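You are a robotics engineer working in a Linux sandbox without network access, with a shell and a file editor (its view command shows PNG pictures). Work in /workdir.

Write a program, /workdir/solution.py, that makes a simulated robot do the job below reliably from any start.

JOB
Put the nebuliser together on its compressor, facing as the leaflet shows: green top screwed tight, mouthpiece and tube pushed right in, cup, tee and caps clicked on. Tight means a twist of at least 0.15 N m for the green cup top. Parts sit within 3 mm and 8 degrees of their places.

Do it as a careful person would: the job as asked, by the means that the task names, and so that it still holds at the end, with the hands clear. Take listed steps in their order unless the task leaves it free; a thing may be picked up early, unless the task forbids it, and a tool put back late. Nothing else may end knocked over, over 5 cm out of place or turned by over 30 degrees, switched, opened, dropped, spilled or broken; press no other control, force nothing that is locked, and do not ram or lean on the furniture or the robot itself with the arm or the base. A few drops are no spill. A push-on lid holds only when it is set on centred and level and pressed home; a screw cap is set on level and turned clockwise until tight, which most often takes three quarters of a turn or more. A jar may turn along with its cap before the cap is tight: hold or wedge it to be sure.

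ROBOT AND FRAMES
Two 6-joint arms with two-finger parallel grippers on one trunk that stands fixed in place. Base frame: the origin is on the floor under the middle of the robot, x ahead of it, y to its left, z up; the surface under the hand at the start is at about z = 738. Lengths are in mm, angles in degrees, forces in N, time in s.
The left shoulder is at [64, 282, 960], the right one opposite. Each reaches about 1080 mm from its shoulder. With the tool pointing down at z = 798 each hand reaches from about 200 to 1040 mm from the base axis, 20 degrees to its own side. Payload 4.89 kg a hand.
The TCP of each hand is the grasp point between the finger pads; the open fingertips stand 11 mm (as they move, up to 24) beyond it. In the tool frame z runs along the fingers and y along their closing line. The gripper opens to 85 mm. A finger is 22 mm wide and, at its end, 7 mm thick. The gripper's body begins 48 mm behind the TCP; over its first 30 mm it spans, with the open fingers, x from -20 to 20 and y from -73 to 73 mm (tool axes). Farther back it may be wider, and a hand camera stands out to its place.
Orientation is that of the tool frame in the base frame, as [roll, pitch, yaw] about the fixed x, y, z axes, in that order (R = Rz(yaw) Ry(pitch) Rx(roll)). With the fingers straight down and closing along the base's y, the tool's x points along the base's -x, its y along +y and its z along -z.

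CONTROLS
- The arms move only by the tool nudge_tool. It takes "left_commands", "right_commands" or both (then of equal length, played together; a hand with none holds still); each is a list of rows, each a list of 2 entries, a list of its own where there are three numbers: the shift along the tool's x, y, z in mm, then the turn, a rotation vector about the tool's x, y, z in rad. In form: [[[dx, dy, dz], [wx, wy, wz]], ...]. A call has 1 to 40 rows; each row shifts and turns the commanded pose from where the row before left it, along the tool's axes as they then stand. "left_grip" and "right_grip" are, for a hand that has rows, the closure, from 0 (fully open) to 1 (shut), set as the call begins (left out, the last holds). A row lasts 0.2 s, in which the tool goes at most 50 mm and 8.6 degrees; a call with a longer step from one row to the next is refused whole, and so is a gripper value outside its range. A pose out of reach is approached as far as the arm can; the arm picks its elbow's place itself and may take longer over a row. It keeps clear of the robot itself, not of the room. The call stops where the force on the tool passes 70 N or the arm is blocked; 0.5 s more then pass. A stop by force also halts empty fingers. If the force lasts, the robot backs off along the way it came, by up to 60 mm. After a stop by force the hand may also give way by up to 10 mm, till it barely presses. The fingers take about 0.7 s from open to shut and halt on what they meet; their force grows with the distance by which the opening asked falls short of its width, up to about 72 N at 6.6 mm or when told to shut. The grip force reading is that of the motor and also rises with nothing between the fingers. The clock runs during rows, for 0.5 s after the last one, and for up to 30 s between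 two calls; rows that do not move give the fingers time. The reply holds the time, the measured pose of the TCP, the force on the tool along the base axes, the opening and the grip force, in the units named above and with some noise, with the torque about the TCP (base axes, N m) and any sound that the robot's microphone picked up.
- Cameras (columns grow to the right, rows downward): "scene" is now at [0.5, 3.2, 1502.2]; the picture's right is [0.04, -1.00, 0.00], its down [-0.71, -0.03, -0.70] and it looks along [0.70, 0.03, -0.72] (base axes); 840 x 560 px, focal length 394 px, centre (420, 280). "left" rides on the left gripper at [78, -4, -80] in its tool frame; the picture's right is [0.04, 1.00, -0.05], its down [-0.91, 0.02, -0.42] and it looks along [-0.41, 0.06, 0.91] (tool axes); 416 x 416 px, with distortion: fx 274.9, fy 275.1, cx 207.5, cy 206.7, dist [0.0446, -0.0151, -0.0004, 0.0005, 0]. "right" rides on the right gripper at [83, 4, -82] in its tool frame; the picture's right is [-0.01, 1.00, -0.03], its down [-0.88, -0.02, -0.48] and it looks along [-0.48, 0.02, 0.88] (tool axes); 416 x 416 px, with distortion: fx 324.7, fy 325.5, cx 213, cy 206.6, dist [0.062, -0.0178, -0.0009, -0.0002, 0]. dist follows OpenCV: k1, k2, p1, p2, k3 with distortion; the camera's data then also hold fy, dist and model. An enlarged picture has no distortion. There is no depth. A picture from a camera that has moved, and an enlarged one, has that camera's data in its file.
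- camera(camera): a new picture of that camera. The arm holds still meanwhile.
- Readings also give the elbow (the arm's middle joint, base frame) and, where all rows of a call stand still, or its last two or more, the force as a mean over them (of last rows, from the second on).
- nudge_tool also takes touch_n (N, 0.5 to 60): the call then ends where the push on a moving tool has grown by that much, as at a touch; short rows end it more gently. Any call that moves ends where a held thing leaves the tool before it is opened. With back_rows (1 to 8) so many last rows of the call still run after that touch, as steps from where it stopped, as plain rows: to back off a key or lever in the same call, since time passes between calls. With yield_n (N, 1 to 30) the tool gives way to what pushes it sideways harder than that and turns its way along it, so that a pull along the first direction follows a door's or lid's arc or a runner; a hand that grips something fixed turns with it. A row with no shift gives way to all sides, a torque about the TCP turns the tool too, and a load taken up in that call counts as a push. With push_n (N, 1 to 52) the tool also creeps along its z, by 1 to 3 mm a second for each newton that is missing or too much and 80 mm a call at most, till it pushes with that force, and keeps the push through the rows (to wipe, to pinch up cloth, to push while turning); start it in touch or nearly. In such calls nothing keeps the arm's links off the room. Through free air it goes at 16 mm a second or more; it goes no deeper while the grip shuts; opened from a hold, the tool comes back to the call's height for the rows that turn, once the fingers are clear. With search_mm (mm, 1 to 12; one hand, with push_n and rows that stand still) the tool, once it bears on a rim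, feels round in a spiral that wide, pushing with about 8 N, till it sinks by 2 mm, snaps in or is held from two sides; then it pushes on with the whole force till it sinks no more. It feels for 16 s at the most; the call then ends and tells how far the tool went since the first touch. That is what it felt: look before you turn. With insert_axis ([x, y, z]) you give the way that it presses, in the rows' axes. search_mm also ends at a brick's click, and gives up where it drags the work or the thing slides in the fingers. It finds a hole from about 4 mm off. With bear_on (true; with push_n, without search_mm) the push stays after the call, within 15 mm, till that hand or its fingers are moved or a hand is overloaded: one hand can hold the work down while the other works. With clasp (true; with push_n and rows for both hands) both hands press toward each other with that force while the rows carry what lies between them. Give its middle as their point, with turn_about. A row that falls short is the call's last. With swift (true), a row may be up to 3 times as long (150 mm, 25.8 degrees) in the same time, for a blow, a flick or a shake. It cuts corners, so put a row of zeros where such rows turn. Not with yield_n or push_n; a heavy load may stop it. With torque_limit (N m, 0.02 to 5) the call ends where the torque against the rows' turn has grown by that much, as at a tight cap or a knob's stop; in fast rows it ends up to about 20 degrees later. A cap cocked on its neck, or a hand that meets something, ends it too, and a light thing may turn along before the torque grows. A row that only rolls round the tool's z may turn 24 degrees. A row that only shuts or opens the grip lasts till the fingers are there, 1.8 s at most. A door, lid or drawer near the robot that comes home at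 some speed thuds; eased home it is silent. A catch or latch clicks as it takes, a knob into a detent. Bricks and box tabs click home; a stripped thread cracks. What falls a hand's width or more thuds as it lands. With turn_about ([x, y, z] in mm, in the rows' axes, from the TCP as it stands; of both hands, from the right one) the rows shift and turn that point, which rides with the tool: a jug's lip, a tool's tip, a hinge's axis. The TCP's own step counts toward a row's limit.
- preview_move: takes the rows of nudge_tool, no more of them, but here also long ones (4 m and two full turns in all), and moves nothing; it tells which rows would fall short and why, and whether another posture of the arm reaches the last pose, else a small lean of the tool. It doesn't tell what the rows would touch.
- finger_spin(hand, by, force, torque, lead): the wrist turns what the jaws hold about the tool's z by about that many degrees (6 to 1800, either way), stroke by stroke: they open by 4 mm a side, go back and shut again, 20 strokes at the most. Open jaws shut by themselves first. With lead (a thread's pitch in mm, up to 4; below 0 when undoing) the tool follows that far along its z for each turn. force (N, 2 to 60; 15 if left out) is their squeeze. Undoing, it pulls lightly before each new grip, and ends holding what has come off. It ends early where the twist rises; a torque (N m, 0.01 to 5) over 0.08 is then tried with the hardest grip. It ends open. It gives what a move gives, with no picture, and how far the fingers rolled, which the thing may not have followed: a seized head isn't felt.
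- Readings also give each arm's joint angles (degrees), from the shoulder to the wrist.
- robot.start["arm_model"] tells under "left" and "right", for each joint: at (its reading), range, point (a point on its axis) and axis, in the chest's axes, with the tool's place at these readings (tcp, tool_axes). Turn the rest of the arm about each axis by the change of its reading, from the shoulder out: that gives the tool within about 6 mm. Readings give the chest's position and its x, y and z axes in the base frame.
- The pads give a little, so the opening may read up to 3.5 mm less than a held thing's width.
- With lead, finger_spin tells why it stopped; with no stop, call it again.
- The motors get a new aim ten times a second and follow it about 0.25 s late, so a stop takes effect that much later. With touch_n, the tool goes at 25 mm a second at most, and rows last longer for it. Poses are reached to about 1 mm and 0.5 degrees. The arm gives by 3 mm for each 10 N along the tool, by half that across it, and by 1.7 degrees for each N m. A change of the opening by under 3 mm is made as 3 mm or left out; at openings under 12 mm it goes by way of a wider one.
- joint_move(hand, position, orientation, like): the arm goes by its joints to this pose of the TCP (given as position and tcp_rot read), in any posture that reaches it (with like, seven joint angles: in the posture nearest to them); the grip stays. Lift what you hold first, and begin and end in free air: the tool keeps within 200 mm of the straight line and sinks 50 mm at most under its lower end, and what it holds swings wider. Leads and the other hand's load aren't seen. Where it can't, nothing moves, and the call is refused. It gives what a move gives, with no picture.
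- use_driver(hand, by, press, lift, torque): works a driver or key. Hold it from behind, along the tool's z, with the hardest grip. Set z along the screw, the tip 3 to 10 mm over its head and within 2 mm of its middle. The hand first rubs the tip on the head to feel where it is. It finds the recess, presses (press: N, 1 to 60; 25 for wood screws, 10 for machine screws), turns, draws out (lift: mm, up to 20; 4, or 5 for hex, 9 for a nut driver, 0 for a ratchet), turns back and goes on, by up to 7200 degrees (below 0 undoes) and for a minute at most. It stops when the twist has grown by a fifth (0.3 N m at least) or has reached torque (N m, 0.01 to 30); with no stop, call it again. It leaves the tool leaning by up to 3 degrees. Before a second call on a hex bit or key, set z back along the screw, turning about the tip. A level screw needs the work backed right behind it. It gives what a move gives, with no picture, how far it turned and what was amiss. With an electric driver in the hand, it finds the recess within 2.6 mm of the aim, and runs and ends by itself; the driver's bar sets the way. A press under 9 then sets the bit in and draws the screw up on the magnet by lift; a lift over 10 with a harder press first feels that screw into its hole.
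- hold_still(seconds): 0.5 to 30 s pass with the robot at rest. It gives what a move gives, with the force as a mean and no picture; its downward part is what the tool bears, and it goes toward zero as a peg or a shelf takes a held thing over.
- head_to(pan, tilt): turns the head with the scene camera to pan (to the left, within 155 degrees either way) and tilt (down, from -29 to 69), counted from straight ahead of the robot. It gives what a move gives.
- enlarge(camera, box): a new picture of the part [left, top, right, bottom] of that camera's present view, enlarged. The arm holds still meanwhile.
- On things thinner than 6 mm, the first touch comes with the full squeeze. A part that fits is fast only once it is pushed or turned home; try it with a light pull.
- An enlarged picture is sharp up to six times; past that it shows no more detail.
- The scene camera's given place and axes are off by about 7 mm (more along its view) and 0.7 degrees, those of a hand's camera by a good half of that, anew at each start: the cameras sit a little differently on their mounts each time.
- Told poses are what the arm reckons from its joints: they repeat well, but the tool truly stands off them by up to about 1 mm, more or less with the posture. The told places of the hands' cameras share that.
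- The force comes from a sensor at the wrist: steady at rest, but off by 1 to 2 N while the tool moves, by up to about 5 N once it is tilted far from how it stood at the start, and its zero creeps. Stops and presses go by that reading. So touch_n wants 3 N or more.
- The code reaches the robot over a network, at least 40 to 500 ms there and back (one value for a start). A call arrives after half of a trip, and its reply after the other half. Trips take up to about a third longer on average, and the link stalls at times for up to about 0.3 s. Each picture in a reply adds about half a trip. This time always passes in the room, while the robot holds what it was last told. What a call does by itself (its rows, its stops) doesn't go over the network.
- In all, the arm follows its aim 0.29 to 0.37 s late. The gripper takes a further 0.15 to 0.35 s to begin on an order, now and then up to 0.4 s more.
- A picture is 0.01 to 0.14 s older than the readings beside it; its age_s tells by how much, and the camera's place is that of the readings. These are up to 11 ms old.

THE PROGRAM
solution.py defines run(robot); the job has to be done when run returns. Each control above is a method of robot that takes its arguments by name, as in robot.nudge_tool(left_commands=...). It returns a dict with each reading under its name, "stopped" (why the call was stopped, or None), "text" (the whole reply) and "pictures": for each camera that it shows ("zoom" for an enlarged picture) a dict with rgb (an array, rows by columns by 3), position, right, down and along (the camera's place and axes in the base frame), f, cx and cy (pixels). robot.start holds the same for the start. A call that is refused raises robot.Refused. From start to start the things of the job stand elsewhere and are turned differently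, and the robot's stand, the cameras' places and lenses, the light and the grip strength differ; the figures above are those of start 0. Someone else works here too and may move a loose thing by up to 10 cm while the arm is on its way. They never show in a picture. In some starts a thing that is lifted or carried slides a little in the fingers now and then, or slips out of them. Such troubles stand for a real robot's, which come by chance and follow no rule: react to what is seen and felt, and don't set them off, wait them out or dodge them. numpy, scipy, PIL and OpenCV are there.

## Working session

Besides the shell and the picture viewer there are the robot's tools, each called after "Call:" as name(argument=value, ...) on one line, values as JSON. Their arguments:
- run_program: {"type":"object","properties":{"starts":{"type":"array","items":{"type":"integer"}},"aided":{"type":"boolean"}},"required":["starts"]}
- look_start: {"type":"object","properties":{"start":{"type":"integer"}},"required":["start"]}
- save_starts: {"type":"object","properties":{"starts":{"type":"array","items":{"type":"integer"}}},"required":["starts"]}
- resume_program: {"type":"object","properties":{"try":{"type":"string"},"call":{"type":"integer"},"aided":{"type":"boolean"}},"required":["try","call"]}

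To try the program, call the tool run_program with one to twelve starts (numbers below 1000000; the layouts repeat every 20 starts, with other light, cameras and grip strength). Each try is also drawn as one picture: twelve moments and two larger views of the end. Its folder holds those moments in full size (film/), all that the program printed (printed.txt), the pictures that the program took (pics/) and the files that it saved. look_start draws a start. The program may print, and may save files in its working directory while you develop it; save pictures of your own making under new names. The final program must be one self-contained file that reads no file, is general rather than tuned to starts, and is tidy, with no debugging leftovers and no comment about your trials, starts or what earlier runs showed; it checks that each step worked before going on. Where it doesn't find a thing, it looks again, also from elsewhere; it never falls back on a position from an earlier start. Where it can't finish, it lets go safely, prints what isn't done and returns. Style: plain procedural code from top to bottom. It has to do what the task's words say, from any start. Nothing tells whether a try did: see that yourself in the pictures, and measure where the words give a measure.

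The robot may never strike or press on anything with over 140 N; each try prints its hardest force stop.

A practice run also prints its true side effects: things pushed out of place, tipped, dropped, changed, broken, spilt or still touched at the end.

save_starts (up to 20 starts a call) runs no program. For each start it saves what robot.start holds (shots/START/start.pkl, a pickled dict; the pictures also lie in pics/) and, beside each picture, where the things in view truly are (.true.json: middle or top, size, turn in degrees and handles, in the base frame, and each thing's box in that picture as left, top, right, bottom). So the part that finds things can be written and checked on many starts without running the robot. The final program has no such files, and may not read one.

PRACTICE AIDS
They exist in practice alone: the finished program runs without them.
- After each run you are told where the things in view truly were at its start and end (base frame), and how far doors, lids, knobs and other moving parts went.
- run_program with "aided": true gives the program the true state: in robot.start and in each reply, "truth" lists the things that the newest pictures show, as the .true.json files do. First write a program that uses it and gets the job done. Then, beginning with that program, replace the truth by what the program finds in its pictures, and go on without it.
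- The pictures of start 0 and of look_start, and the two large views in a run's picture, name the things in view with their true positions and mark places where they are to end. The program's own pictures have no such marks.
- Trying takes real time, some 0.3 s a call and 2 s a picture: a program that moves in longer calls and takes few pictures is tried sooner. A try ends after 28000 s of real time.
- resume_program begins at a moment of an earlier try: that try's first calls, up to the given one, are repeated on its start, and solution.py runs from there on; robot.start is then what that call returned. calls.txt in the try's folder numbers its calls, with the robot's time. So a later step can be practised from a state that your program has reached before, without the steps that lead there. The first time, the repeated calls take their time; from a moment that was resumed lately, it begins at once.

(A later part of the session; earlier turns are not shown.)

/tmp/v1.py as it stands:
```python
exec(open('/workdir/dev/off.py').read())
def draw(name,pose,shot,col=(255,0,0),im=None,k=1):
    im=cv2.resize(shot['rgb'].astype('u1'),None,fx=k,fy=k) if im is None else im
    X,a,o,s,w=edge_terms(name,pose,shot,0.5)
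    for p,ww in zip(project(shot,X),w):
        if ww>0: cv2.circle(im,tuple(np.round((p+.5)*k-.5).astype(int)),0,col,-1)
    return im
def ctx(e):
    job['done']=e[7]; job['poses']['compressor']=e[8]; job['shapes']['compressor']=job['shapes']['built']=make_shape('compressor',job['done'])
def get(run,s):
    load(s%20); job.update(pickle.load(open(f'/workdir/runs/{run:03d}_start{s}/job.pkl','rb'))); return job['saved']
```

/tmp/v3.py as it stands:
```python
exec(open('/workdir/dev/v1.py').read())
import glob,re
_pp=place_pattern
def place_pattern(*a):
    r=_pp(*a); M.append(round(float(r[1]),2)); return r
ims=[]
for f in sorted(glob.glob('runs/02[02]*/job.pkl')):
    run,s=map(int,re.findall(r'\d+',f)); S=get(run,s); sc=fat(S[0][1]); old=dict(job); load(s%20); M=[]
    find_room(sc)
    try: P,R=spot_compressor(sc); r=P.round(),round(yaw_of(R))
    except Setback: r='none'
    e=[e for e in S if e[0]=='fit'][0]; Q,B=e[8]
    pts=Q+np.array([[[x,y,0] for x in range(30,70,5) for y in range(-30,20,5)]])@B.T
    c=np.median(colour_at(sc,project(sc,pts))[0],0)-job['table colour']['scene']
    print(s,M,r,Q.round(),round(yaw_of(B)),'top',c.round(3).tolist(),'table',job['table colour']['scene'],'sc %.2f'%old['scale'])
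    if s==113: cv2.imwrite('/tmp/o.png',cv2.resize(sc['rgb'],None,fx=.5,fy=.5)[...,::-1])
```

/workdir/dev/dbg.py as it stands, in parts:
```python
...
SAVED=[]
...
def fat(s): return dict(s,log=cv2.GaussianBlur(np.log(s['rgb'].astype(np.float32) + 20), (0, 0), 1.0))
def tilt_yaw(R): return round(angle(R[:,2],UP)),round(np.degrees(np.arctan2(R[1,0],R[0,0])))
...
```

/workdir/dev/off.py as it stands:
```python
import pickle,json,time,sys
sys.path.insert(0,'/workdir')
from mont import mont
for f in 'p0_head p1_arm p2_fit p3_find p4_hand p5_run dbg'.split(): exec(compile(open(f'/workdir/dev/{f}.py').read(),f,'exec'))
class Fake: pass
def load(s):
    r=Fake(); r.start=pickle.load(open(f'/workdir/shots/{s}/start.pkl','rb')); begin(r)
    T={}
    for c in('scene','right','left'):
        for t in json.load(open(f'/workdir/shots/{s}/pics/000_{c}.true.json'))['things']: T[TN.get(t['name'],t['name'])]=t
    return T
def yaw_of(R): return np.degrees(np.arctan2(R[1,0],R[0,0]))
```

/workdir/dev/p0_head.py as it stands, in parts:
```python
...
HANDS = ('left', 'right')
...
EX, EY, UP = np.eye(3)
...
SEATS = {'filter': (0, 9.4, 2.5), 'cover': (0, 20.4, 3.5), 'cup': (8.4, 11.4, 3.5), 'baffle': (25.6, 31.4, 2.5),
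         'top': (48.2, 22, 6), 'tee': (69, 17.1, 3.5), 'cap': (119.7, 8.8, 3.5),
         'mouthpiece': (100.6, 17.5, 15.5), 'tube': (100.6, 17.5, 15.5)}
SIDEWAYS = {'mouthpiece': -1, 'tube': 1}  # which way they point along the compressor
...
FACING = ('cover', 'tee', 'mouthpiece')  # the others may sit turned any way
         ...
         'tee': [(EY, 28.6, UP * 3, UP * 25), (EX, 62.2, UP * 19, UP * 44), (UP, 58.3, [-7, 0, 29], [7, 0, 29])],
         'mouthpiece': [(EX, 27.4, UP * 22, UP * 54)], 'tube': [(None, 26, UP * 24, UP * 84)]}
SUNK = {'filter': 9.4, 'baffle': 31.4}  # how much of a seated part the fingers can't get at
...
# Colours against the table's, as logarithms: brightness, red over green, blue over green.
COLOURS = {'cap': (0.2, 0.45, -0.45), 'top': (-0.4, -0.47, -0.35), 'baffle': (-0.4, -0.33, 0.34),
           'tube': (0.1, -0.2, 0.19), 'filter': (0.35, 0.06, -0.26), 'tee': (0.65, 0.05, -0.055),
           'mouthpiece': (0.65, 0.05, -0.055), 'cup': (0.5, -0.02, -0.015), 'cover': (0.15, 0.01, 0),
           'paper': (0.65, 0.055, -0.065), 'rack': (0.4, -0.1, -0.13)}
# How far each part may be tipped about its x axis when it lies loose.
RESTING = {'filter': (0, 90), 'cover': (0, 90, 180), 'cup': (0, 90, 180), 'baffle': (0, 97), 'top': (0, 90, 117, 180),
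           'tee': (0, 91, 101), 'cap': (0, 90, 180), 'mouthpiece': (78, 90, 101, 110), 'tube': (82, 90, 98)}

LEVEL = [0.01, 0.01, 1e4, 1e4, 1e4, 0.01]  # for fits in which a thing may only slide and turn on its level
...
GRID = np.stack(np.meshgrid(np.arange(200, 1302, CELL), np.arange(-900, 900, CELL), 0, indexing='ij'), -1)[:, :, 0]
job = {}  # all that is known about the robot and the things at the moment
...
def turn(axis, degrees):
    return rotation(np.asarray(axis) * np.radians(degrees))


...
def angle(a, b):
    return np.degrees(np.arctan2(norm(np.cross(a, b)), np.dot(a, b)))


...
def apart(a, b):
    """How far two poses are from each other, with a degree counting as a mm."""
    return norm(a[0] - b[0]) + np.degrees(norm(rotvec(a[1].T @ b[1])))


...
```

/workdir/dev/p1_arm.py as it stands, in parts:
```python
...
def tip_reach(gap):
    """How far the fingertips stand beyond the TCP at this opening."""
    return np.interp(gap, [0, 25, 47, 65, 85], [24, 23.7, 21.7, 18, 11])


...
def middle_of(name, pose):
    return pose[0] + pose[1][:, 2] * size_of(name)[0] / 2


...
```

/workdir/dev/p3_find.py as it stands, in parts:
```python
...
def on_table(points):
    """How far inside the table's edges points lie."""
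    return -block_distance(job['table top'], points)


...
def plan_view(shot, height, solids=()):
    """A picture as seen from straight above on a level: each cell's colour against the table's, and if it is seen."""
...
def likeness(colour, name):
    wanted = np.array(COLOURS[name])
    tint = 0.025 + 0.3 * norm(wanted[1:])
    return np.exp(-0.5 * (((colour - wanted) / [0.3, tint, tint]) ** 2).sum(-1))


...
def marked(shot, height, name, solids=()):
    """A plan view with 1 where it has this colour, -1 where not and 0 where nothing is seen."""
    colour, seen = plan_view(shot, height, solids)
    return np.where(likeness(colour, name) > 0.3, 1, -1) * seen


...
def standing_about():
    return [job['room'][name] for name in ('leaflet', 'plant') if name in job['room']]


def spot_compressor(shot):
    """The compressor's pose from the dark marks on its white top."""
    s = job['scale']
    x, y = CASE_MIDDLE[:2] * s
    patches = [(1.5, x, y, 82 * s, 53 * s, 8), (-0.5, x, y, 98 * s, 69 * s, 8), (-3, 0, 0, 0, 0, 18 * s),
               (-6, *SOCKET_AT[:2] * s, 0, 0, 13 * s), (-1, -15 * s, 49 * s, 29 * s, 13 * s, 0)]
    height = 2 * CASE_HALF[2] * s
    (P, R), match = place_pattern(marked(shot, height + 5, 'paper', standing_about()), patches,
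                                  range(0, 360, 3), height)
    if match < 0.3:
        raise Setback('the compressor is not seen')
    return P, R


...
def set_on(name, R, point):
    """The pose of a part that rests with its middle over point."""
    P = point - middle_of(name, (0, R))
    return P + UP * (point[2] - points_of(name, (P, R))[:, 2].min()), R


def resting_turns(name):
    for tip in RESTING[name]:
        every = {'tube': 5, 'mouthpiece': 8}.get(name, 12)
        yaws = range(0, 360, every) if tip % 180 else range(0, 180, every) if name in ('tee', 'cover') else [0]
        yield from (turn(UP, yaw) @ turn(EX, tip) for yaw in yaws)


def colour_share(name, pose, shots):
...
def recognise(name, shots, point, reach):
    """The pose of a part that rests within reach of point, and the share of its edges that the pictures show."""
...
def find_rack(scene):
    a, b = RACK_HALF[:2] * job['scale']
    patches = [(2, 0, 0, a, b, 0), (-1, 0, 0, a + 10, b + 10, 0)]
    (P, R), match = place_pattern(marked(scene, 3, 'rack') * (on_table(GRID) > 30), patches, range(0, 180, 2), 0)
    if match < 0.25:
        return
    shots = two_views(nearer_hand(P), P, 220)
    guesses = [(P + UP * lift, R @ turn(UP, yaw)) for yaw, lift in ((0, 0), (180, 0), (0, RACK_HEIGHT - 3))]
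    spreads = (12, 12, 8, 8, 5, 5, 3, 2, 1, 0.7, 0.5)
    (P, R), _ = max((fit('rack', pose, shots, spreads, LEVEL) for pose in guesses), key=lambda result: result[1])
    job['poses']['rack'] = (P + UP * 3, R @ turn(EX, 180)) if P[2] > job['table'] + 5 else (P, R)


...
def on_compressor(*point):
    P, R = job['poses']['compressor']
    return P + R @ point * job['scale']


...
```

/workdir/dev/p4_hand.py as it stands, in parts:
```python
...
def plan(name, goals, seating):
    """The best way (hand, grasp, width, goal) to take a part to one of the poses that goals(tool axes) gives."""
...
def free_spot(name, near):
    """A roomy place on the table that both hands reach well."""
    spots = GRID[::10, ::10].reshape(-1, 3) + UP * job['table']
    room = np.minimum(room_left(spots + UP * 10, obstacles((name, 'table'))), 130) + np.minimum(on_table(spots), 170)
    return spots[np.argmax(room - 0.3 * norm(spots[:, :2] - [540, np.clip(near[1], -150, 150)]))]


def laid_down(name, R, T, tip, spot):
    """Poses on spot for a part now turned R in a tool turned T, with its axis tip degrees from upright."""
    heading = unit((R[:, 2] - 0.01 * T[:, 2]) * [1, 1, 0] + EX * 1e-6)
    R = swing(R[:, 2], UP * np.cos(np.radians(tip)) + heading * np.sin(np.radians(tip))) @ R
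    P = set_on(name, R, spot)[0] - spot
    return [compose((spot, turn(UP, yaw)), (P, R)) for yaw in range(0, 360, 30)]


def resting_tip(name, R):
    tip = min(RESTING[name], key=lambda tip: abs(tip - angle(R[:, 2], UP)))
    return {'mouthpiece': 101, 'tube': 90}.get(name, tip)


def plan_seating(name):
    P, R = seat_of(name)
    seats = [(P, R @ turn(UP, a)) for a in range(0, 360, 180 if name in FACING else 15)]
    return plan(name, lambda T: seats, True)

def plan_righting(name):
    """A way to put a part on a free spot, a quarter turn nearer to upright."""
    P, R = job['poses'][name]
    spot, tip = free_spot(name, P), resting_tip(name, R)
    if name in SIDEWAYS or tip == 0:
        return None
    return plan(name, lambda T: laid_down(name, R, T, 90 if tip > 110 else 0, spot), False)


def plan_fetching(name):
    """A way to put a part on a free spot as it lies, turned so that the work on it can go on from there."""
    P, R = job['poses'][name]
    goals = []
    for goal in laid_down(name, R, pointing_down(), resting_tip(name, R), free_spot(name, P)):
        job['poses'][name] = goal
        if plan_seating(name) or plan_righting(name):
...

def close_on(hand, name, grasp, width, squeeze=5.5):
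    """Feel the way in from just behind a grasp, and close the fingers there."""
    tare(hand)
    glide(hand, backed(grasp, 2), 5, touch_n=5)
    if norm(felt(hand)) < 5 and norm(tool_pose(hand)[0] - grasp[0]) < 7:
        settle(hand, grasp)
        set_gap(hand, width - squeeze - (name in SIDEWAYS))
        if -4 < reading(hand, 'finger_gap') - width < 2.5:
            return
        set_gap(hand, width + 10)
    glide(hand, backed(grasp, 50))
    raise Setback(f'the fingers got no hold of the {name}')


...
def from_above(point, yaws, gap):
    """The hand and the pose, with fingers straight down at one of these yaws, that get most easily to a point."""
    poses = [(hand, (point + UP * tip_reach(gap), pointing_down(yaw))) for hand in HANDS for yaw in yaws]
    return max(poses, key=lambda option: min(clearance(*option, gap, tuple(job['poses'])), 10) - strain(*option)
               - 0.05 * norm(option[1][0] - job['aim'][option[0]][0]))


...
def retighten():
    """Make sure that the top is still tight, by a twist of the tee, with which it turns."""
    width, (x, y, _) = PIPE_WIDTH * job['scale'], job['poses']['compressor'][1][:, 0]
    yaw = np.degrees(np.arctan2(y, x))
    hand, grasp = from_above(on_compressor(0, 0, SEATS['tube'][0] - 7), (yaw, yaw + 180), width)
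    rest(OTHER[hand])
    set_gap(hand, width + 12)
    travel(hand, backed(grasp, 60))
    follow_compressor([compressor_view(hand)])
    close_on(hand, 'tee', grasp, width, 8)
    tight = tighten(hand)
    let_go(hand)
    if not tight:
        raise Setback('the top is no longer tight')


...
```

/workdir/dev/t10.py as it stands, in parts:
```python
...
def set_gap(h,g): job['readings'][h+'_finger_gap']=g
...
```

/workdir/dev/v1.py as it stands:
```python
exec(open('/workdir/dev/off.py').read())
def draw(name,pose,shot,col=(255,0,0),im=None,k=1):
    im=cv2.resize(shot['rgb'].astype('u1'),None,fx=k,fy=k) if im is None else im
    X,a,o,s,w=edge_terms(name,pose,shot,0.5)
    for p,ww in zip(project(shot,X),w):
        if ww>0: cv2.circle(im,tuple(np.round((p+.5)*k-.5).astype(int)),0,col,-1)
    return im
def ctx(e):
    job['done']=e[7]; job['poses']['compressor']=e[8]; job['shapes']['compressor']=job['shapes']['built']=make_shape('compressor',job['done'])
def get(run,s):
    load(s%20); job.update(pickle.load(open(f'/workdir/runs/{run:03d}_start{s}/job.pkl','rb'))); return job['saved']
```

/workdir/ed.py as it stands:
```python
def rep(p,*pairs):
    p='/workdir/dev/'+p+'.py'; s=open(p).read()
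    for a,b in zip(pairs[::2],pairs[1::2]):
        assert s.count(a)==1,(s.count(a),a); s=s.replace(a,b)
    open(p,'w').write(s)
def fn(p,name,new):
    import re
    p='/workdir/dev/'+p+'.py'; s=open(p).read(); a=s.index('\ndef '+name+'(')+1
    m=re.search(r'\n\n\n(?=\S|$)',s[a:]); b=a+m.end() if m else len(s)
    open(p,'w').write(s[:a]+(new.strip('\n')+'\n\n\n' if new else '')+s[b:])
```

View /tmp/o.png

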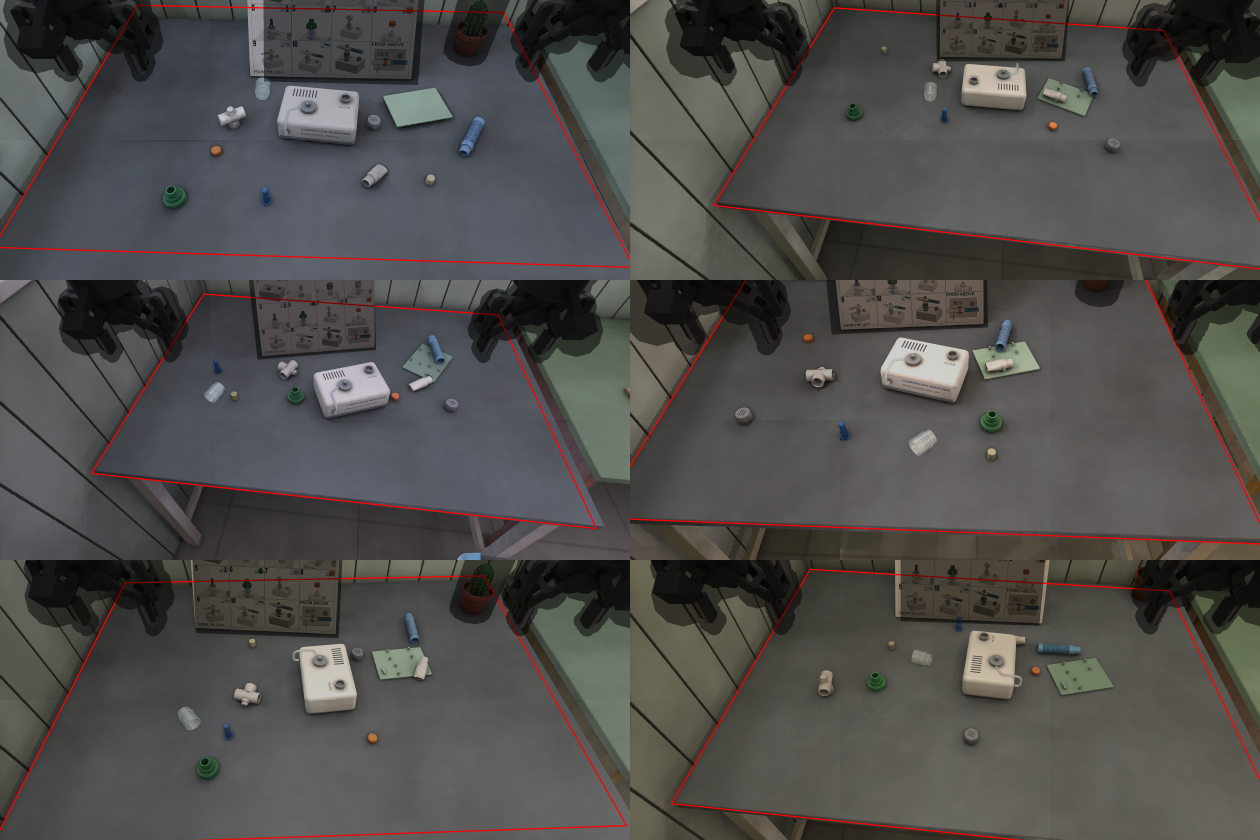

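```bash
cd /workdir && grep -c ROLLED dev/p0_head.py; python - <<'E'
from ed import *
rep('p0_head',"""'mouthpiece': [(EX, 27.4, UP * 22, UP * 54)], 'tube': [(None, 26, UP * 24, UP * 84)]}""",
"""'mouthpiece': [(EX, 27.4, UP * 22, UP * 54), (None, 26.4, UP * 18, UP * 29)],
         'tube': [(None, 26, UP * 24, UP * 84)]}""",
"""COLOURS = {'cap': (0.2, 0.45, -0.45), 'top': (-0.4, -0.47, -0.35), 'baffle': (-0.4, -0.33, 0.34),
           'tube': (0.1, -0.2, 0.19), 'filter': (0.35, 0.06, -0.26), 'tee': (0.65, 0.05, -0.055),
           'mouthpiece': (0.65, 0.05, -0.055), 'cup': (0.5, -0.02, -0.015), 'cover': (0.15, 0.01, 0),
           'paper': (0.65, 0.055, -0.065), 'rack': (0.4, -0.1, -0.13)}
# How far each part may be tipped about its x axis when it lies loose.
RESTING = {'filter': (0, 90), 'cover': (0, 90, 180), 'cup': (0, 90, 180), 'baffle': (0, 97), 'top': (0, 90, 117, 180),
           'tee': (0, 91, 101), 'cap': (0, 90, 180), 'mouthpiece': (78, 90, 101, 110), 'tube': (82, 90, 98)}
""","""COLOURS = {'cap': (0.1, 0.46, -0.46), 'top': (-0.43, -0.45, -0.34), 'baffle': (-0.43, -0.33, 0.35),
           'tube': (0.05, -0.21, 0.19), 'filter': (0.2, 0.06, -0.25), 'tee': (0.55, 0.05, -0.055),
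           'mouthpiece': (0.58, 0.05, -0.055), 'cup': (0.45, -0.02, -0.015), 'cover': (0.12, 0.01, 0),
           'rack': (0.4, -0.1, -0.13)}
# How far each part may be tipped about its x axis when it lies loose, and how far some may then be rolled.
RESTING = {'filter': (0, 90), 'cover': (0, 90, 180), 'cup': (0, 90, 180), 'baffle': (0, 97, 180),
           'top': (0, 90, 117, 180), 'tee': (0, 91, 101, 180), 'cap': (0, 90, 180),
           'mouthpiece': (0, 78, 90, 101, 110), 'tube': (0, 82, 90, 98, 180)}
ROLLED = {'tee': (90,), 'mouthpiece': (45, 90, 135)}
""")
fn('p3_find','resting_turns','''
def resting_turns(name):
    every = {'tube': 5, 'mouthpiece': 8}.get(name, 12)
    for tip, roll in [(tip, 0) for tip in RESTING[name]] + [(90, roll) for roll in ROLLED.get(name, ())]:
        yaws = range(0, 360, every) if tip % 180 else range(0, 180, every) if name in FACING else [0]
        yield from (turn(UP, yaw) @ turn(EX, tip) @ turn(UP, roll) for yaw in yaws)
''')
fn('p3_find','marked','')
rep('p3_find',"""    (P, R), match = place_pattern(marked(shot, height + 5, 'paper', standing_about()), patches,
                                  range(0, 360, 3), height)
""","""    colour, seen = plan_view(shot, height + 5, standing_about())
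    white = (colour[..., 0] > 0.22) & (colour[..., 1] - 0.5 * np.abs(colour[..., 2]) > -0.09)
    (P, R), match = place_pattern(np.where(white, 1, -1) * seen * (on_table(GRID) > 0), patches, range(0, 360, 3), height)
""","""    (P, R), match = place_pattern(marked(scene, 3, 'rack') * (on_table(GRID) > 30), patches, range(0, 180, 2), 0)
""","""    colour, seen = plan_view(scene, 3)
    cells = np.where(likeness(colour, 'rack') > 0.3, 1, -1) * seen * (on_table(GRID) > 30)
    (P, R), match = place_pattern(cells, patches, range(0, 180, 2), 0)
""")
fn('p4_hand','resting_tip','''
def resting_tip(name, R):
    """The angle from upright at which a part that is turned about so rests on the table."""
    tip = min(RESTING[name], key=lambda tip: abs(tip - angle(R[:, 2], UP)))
    if name in SIDEWAYS and tip % 180:
        return 101 if name == 'mouthpiece' and abs(R[2, 0]) < 0.35 else 90
    return tip
''')
fn('p4_hand','plan_righting','''
def plan_righting(name):
    """A way to put a part on a free spot, up to a quarter turn nearer to how it is to sit."""
    P, R = job['poses'][name]
    spot, tip = free_spot(name, P), resting_tip(name, R)
    if tip == {'mouthpiece': 101, 'tube': 90}.get(name, 0):
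        return None
    if name == 'mouthpiece':
        flat = [set_on(name, turn(UP, yaw) @ turn(EX, 101) @ turn(UP, roll), spot)
                for yaw in range(0, 360, 30) for roll in (0, 180)]
        way = plan(name, lambda T: flat, False)
        if way or tip == 0:
            return way
    return plan(name, lambda T: laid_down(name, R, T, 0 if 0 < tip < 110 else 90, spot), False)
''')
rep('p4_hand',"def close_on(hand, name, grasp, width, squeeze=5.5):","def close_on(hand, name, grasp, width):",
"set_gap(hand, width - squeeze - (name in SIDEWAYS))","set_gap(hand, width - (9 if name in SIDEWAYS or name == 'tee' else 5.5))",
"""    hand, grasp = from_above(on_compressor(0, 0, SEATS['tube'][0] - 7), (yaw, yaw + 180), width)
""","""    height = SEATS['tube'][0] - 7
    hand, grasp = from_above(on_compressor(0, 0, height), (yaw, yaw + 180), width)
""","close_on(hand, 'tee', grasp, width, 8)","close_on(hand, 'tee', (on_compressor(0, 0, height) + UP * tip_reach(width), grasp[1]), width)")
E
python /tmp/v3.py | cut -d']' -f1-3 | tr '\n' ';'; cat > /tmp/v5.py <<'E'
exec(open('/workdir/dev/v1.py').read())
import glob,re
out=sys.stdout; M={}
for f in sorted(glob.glob('runs/022*/job.pkl'))[int(sys.argv[1])::2]:
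    run,s=map(int,re.findall(r'\d+',f)); S=get(run,s); seen=set(); job['held']=dict.fromkeys(HANDS); sys.stdout=open('/dev/null','w')
    for e in S:
        if e[0]=='rec' and e[1] not in seen and e[5][1]>.5:
            seen.add(e[1]); sh=[fat(x) for x in e[2]]
            for n in SEATS:
                if n==e[1] or {n,e[1]}<={'tee','mouthpiece','cup','cover'} or {n,e[1]}<={'tube','baffle'}:
                    p,share=recognise(n,sh,e[3],e[4]); M.setdefault((n,e[1]),[]).append(round(float(share),2))
                    if n==e[1] and (apart((middle_of(n,p),np.eye(3)),(middle_of(n,e[5][0]),np.eye(3)))>1 or angle(p[1][:,2],e[5][0][1][:,2])>4): print(s,n,'changed',tilt_yaw(p[1]),p[1][2].round(2),share,e[5][1],file=out)
    SAVED.clear()
for k,v in M.items():
    if k[0]==k[1] or max(v)>.35: print(k,v,file=out)
E
(python /tmp/v5.py 0 > /tmp/a.txt 2>&1 & python /tmp/v5.py 1 > /tmp/b.txt 2>&1; wait); echo; cat /tmp/a.txt /tmp/b.txt
```

```text
0
101 [0.29, 0.84, 0.86, 0.79] (array([634.,  14., 808.]), -96) [635.  11. 819.;102 [0.72, 0.87, 0.81, 0.59] (array([684., -20., 808.]), 141) [670. -20. 818.;103 [0.55, 0.9, 0.95, 0.65] (array([730.,  30., 808.]), 108) [721.  30. 819.;104 [0.66, 0.89, 0.94, 0.74] (array([724.,  10., 808.]), -171) [745.  13. 801.;105 [0.5, 0.71, 0.93, 0.81] (array([712.,  28., 808.]), -96) [684.  23. 816.;106 [0.68, 0.09, 0.91, 0.68] (array([ 758., -166.,  808.]), 81) [ 773. -169.  816.;107 [0.49, 0.12, 0.96, 0.63] (array([658., -94., 808.]), -75) [ 626. -100.  821.;110 [0.67, 0.85, 0.91, 0.67] (array([666., -62., 808.]), -6) [582. -61. 812.;111 [0.59, 0.85, 0.89, 0.8] (array([578.,  12., 808.]), -6) [577.  12. 814.;118 [0.59, 0.85, 0.78, 0.79] (array([790., -48., 808.]), 177) [803. -63. 811.;112 [0.54, 0.86, 0.89, 0.72] (array([702., -40., 808.]),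 -90) [689. -28. 816.;113 [0.64, 0.48, 0.89, 0.71] (array([714.,  74., 808.]), -105) [710.  85. 817.;114 [0.41, 0.81, 0.88, 0.71] (array([598.,  64., 808.]), -81) [606.  64. 815.;115 [0.23, 0.88, 0.94, 0.73] (array([656., -10., 808.]), -174) [640. -12. 814.;116 [0.39, 0.09, 0.9, 0.76] (array([ 658., -128.,  808.]), -9) [ 642. -129.  809.;117 [0.56, 0.93, 0.97, 0.65] (array([708., -18., 808.]), 123) [702. -12. 819.;119 [0.69, 0.85, 0.94, 0.81] (array([618.,  74., 808.]), -96) [639.  74. 805.;120 [0.6, 0.86, 0.96, 0.68] (array([706.,  16., 808.]), -105) [739.  19. 805.;122 [0.48, 0.89, 0.82, 0.63] (array([672., -14., 808.]), 141) [598. -10. 819.;130 [0.52, 0.7, 0.92, 0.66] (array([672., -78., 808.]), -6) [654. -80. 812.;131 [0.69, 0.82, 0.96, 0.71] (array([580.,  10., 808.]), -6) [576.  12. 814.;138 [0.62, 0.86, 0.82, 0.76] (array([802., -68., 808.]), 177) [747.  -1. 811.;
119 mouthpiece changed (90, -37) [ 0.92 -0.4   0.  ] 0.7917709936458496 0.564638972952546
('cap', 'cap') [0.77, 0.79, 0.77, 0.78, 0.79, 0.8]
('top', 'top') [0.75, 0.75, 0.71, 0.71, 0.79, 0.72]
('baffle', 'baffle') [0.78, 0.81, 0.77, 0.79, 0.81, 0.81]
('baffle', 'tube') [0.33, 0.35, 0.37, 0.22, 0.19, 0.28]
('tube', 'tube') [0.77, 0.74, 0.75, 0.76, 0.75, 0.74]
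('filter', 'filter') [0.76, 0.78, 0.74, 0.77, 0.79, 0.8]
('tee', 'tee') [0.75, 0.79, 0.74, 0.77, 0.79, 0.79]
('mouthpiece', 'tee') [0.44, 0.43, 0.42, 0.49, 0.39, 0.49]
('mouthpiece', 'mouthpiece') [0.79, 0.78, 0.8, 0.79, 0.79, 0.78]
('cover', 'cup') [0.43, 0.25, 0.54, 0.27, 0.19, 0.12]
('cup', 'cup') [0.72, 0.77, 0.71, 0.74, 0.82, 0.79]
('cover', 'cover') [0.78, 0.76, 0.74, 0.79, 0.8, 0.79]
('cap', 'cap') [0.79, 0.8, 0.81, 0.79, 0.8, 0.79]
('top', 'top') [0.76, 0.75, 0.78, 0.74, 0.78, 0.69]
('baffle', 'baffle') [0.8, 0.81, 0.81, 0.81, 0.82, 0.78]
('baffle', 'tube') [0.33, 0.35, 0.4, 0.27, 0.41, 0.23]
('tube', 'tube') [0.74, 0.74, 0.75, 0.77, 0.77, 0.75]
('filter', 'filter') [0.81, 0.8, 0.78, 0.8, 0.81, 0.77]
('tee', 'tee') [0.79, 0.81, 0.77, 0.78, 0.8, 0.8]
('mouthpiece', 'tee') [0.45, 0.48, 0.52, 0.51, 0.53, 0.47]
('tee', 'mouthpiece') [0.4, 0.31, 0.27, 0.28, 0.41, 0.3]
('mouthpiece', 'mouthpiece') [0.78, 0.81, 0.8, 0.78, 0.82, 0.77]
('cover', 'cup') [0.53, 0.31, 0.33, 0.21, 0.51, 0.37]
('cup', 'cup') [0.75, 0.77, 0.81, 0.77, 0.75, 0.75]
('cover', 'cover') [0.82, 0.8, 0.79, 0.81, 0.82, 0.78]
```

```bash
cd /workdir && ls -la dev && cat b.sh && wc dev/p*.py
```

```text
total 200
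drwxr-xr-x 2 agent agent  4096 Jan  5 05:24 .
drwxr-xr-x 7 agent agent  4096 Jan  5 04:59 ..
-rw-r--r-- 1 agent agent  5925 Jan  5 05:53 dbg.py
-rw-r--r-- 1 agent agent   926 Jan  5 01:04 e1.py
-rw-r--r-- 1 agent agent  2033 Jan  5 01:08 e2.py
-rw-r--r-- 1 agent agent   873 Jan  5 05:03 e20.py
-rw-r--r-- 1 agent agent  1594 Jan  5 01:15 e3.py
-rw-r--r-- 1 agent agent  4899 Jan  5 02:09 e4.py
-rw-r--r-- 1 agent agent  1023 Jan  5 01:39 e5.py
-rw-r--r-- 1 agent agent  3422 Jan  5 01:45 e6.py
-rw-r--r-- 1 agent agent   611 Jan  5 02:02 e7.py
-rw-r--r-- 1 agent agent  1638 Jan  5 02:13 e8.py
-rw-r--r-- 1 agent agent  3758 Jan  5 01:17 f3.py
-rw-r--r-- 1 agent agent  6232 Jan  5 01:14 fitdims.py
-rw-r--r-- 1 agent agent  2212 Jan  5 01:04 lib0.py
-rw-r--r-- 1 agent agent   570 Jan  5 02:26 off.py
-rw-r--r-- 1 agent agent  8197 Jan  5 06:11 p0_head.py
-rw-r--r-- 1 agent agent 13814 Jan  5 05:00 p1_arm.py
-rw-r--r-- 1 agent agent 13852 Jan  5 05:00 p2_fit.py
-rw-r--r-- 1 agent agent 17399 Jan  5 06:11 p3_find.py
-rw-r--r-- 1 agent agent 20756 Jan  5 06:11 p4_hand.py
-rw-r--r-- 1 agent agent  3814 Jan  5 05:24 p5_run.py
-rw-r--r-- 1 agent agent   562 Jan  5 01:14 par.pkl
-rw-r--r-- 1 agent agent   562 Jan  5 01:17 par2.pkl
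-rw-r--r-- 1 agent agent  3207 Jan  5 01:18 par3.pkl
-rw-r--r-- 1 agent agent  2243 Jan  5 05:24 t10.py
-rw-r--r-- 1 agent agent  1492 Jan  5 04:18 t4.py
-rw-r--r-- 1 agent agent   749 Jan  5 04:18 t6.py
-rw-r--r-- 1 agent agent  2043 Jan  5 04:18 t8.py
-rw-r--r-- 1 agent agent   643 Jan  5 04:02 v1.py
cd /workdir; cat dev/p[0-9]_*.py dev/dbg.py $(for e in "$@"; do echo dev/$e.py; done) > solution.py
  178  1289  8197 dev/p0_head.py
  320  1939 13814 dev/p1_arm.py
  272  1921 13852 dev/p2_fit.py
  364  2363 17399 dev/p3_find.py
  465  2756 20756 dev/p4_hand.py
  102   397  3814 dev/p5_run.py
 1701 10665 77832 total
```

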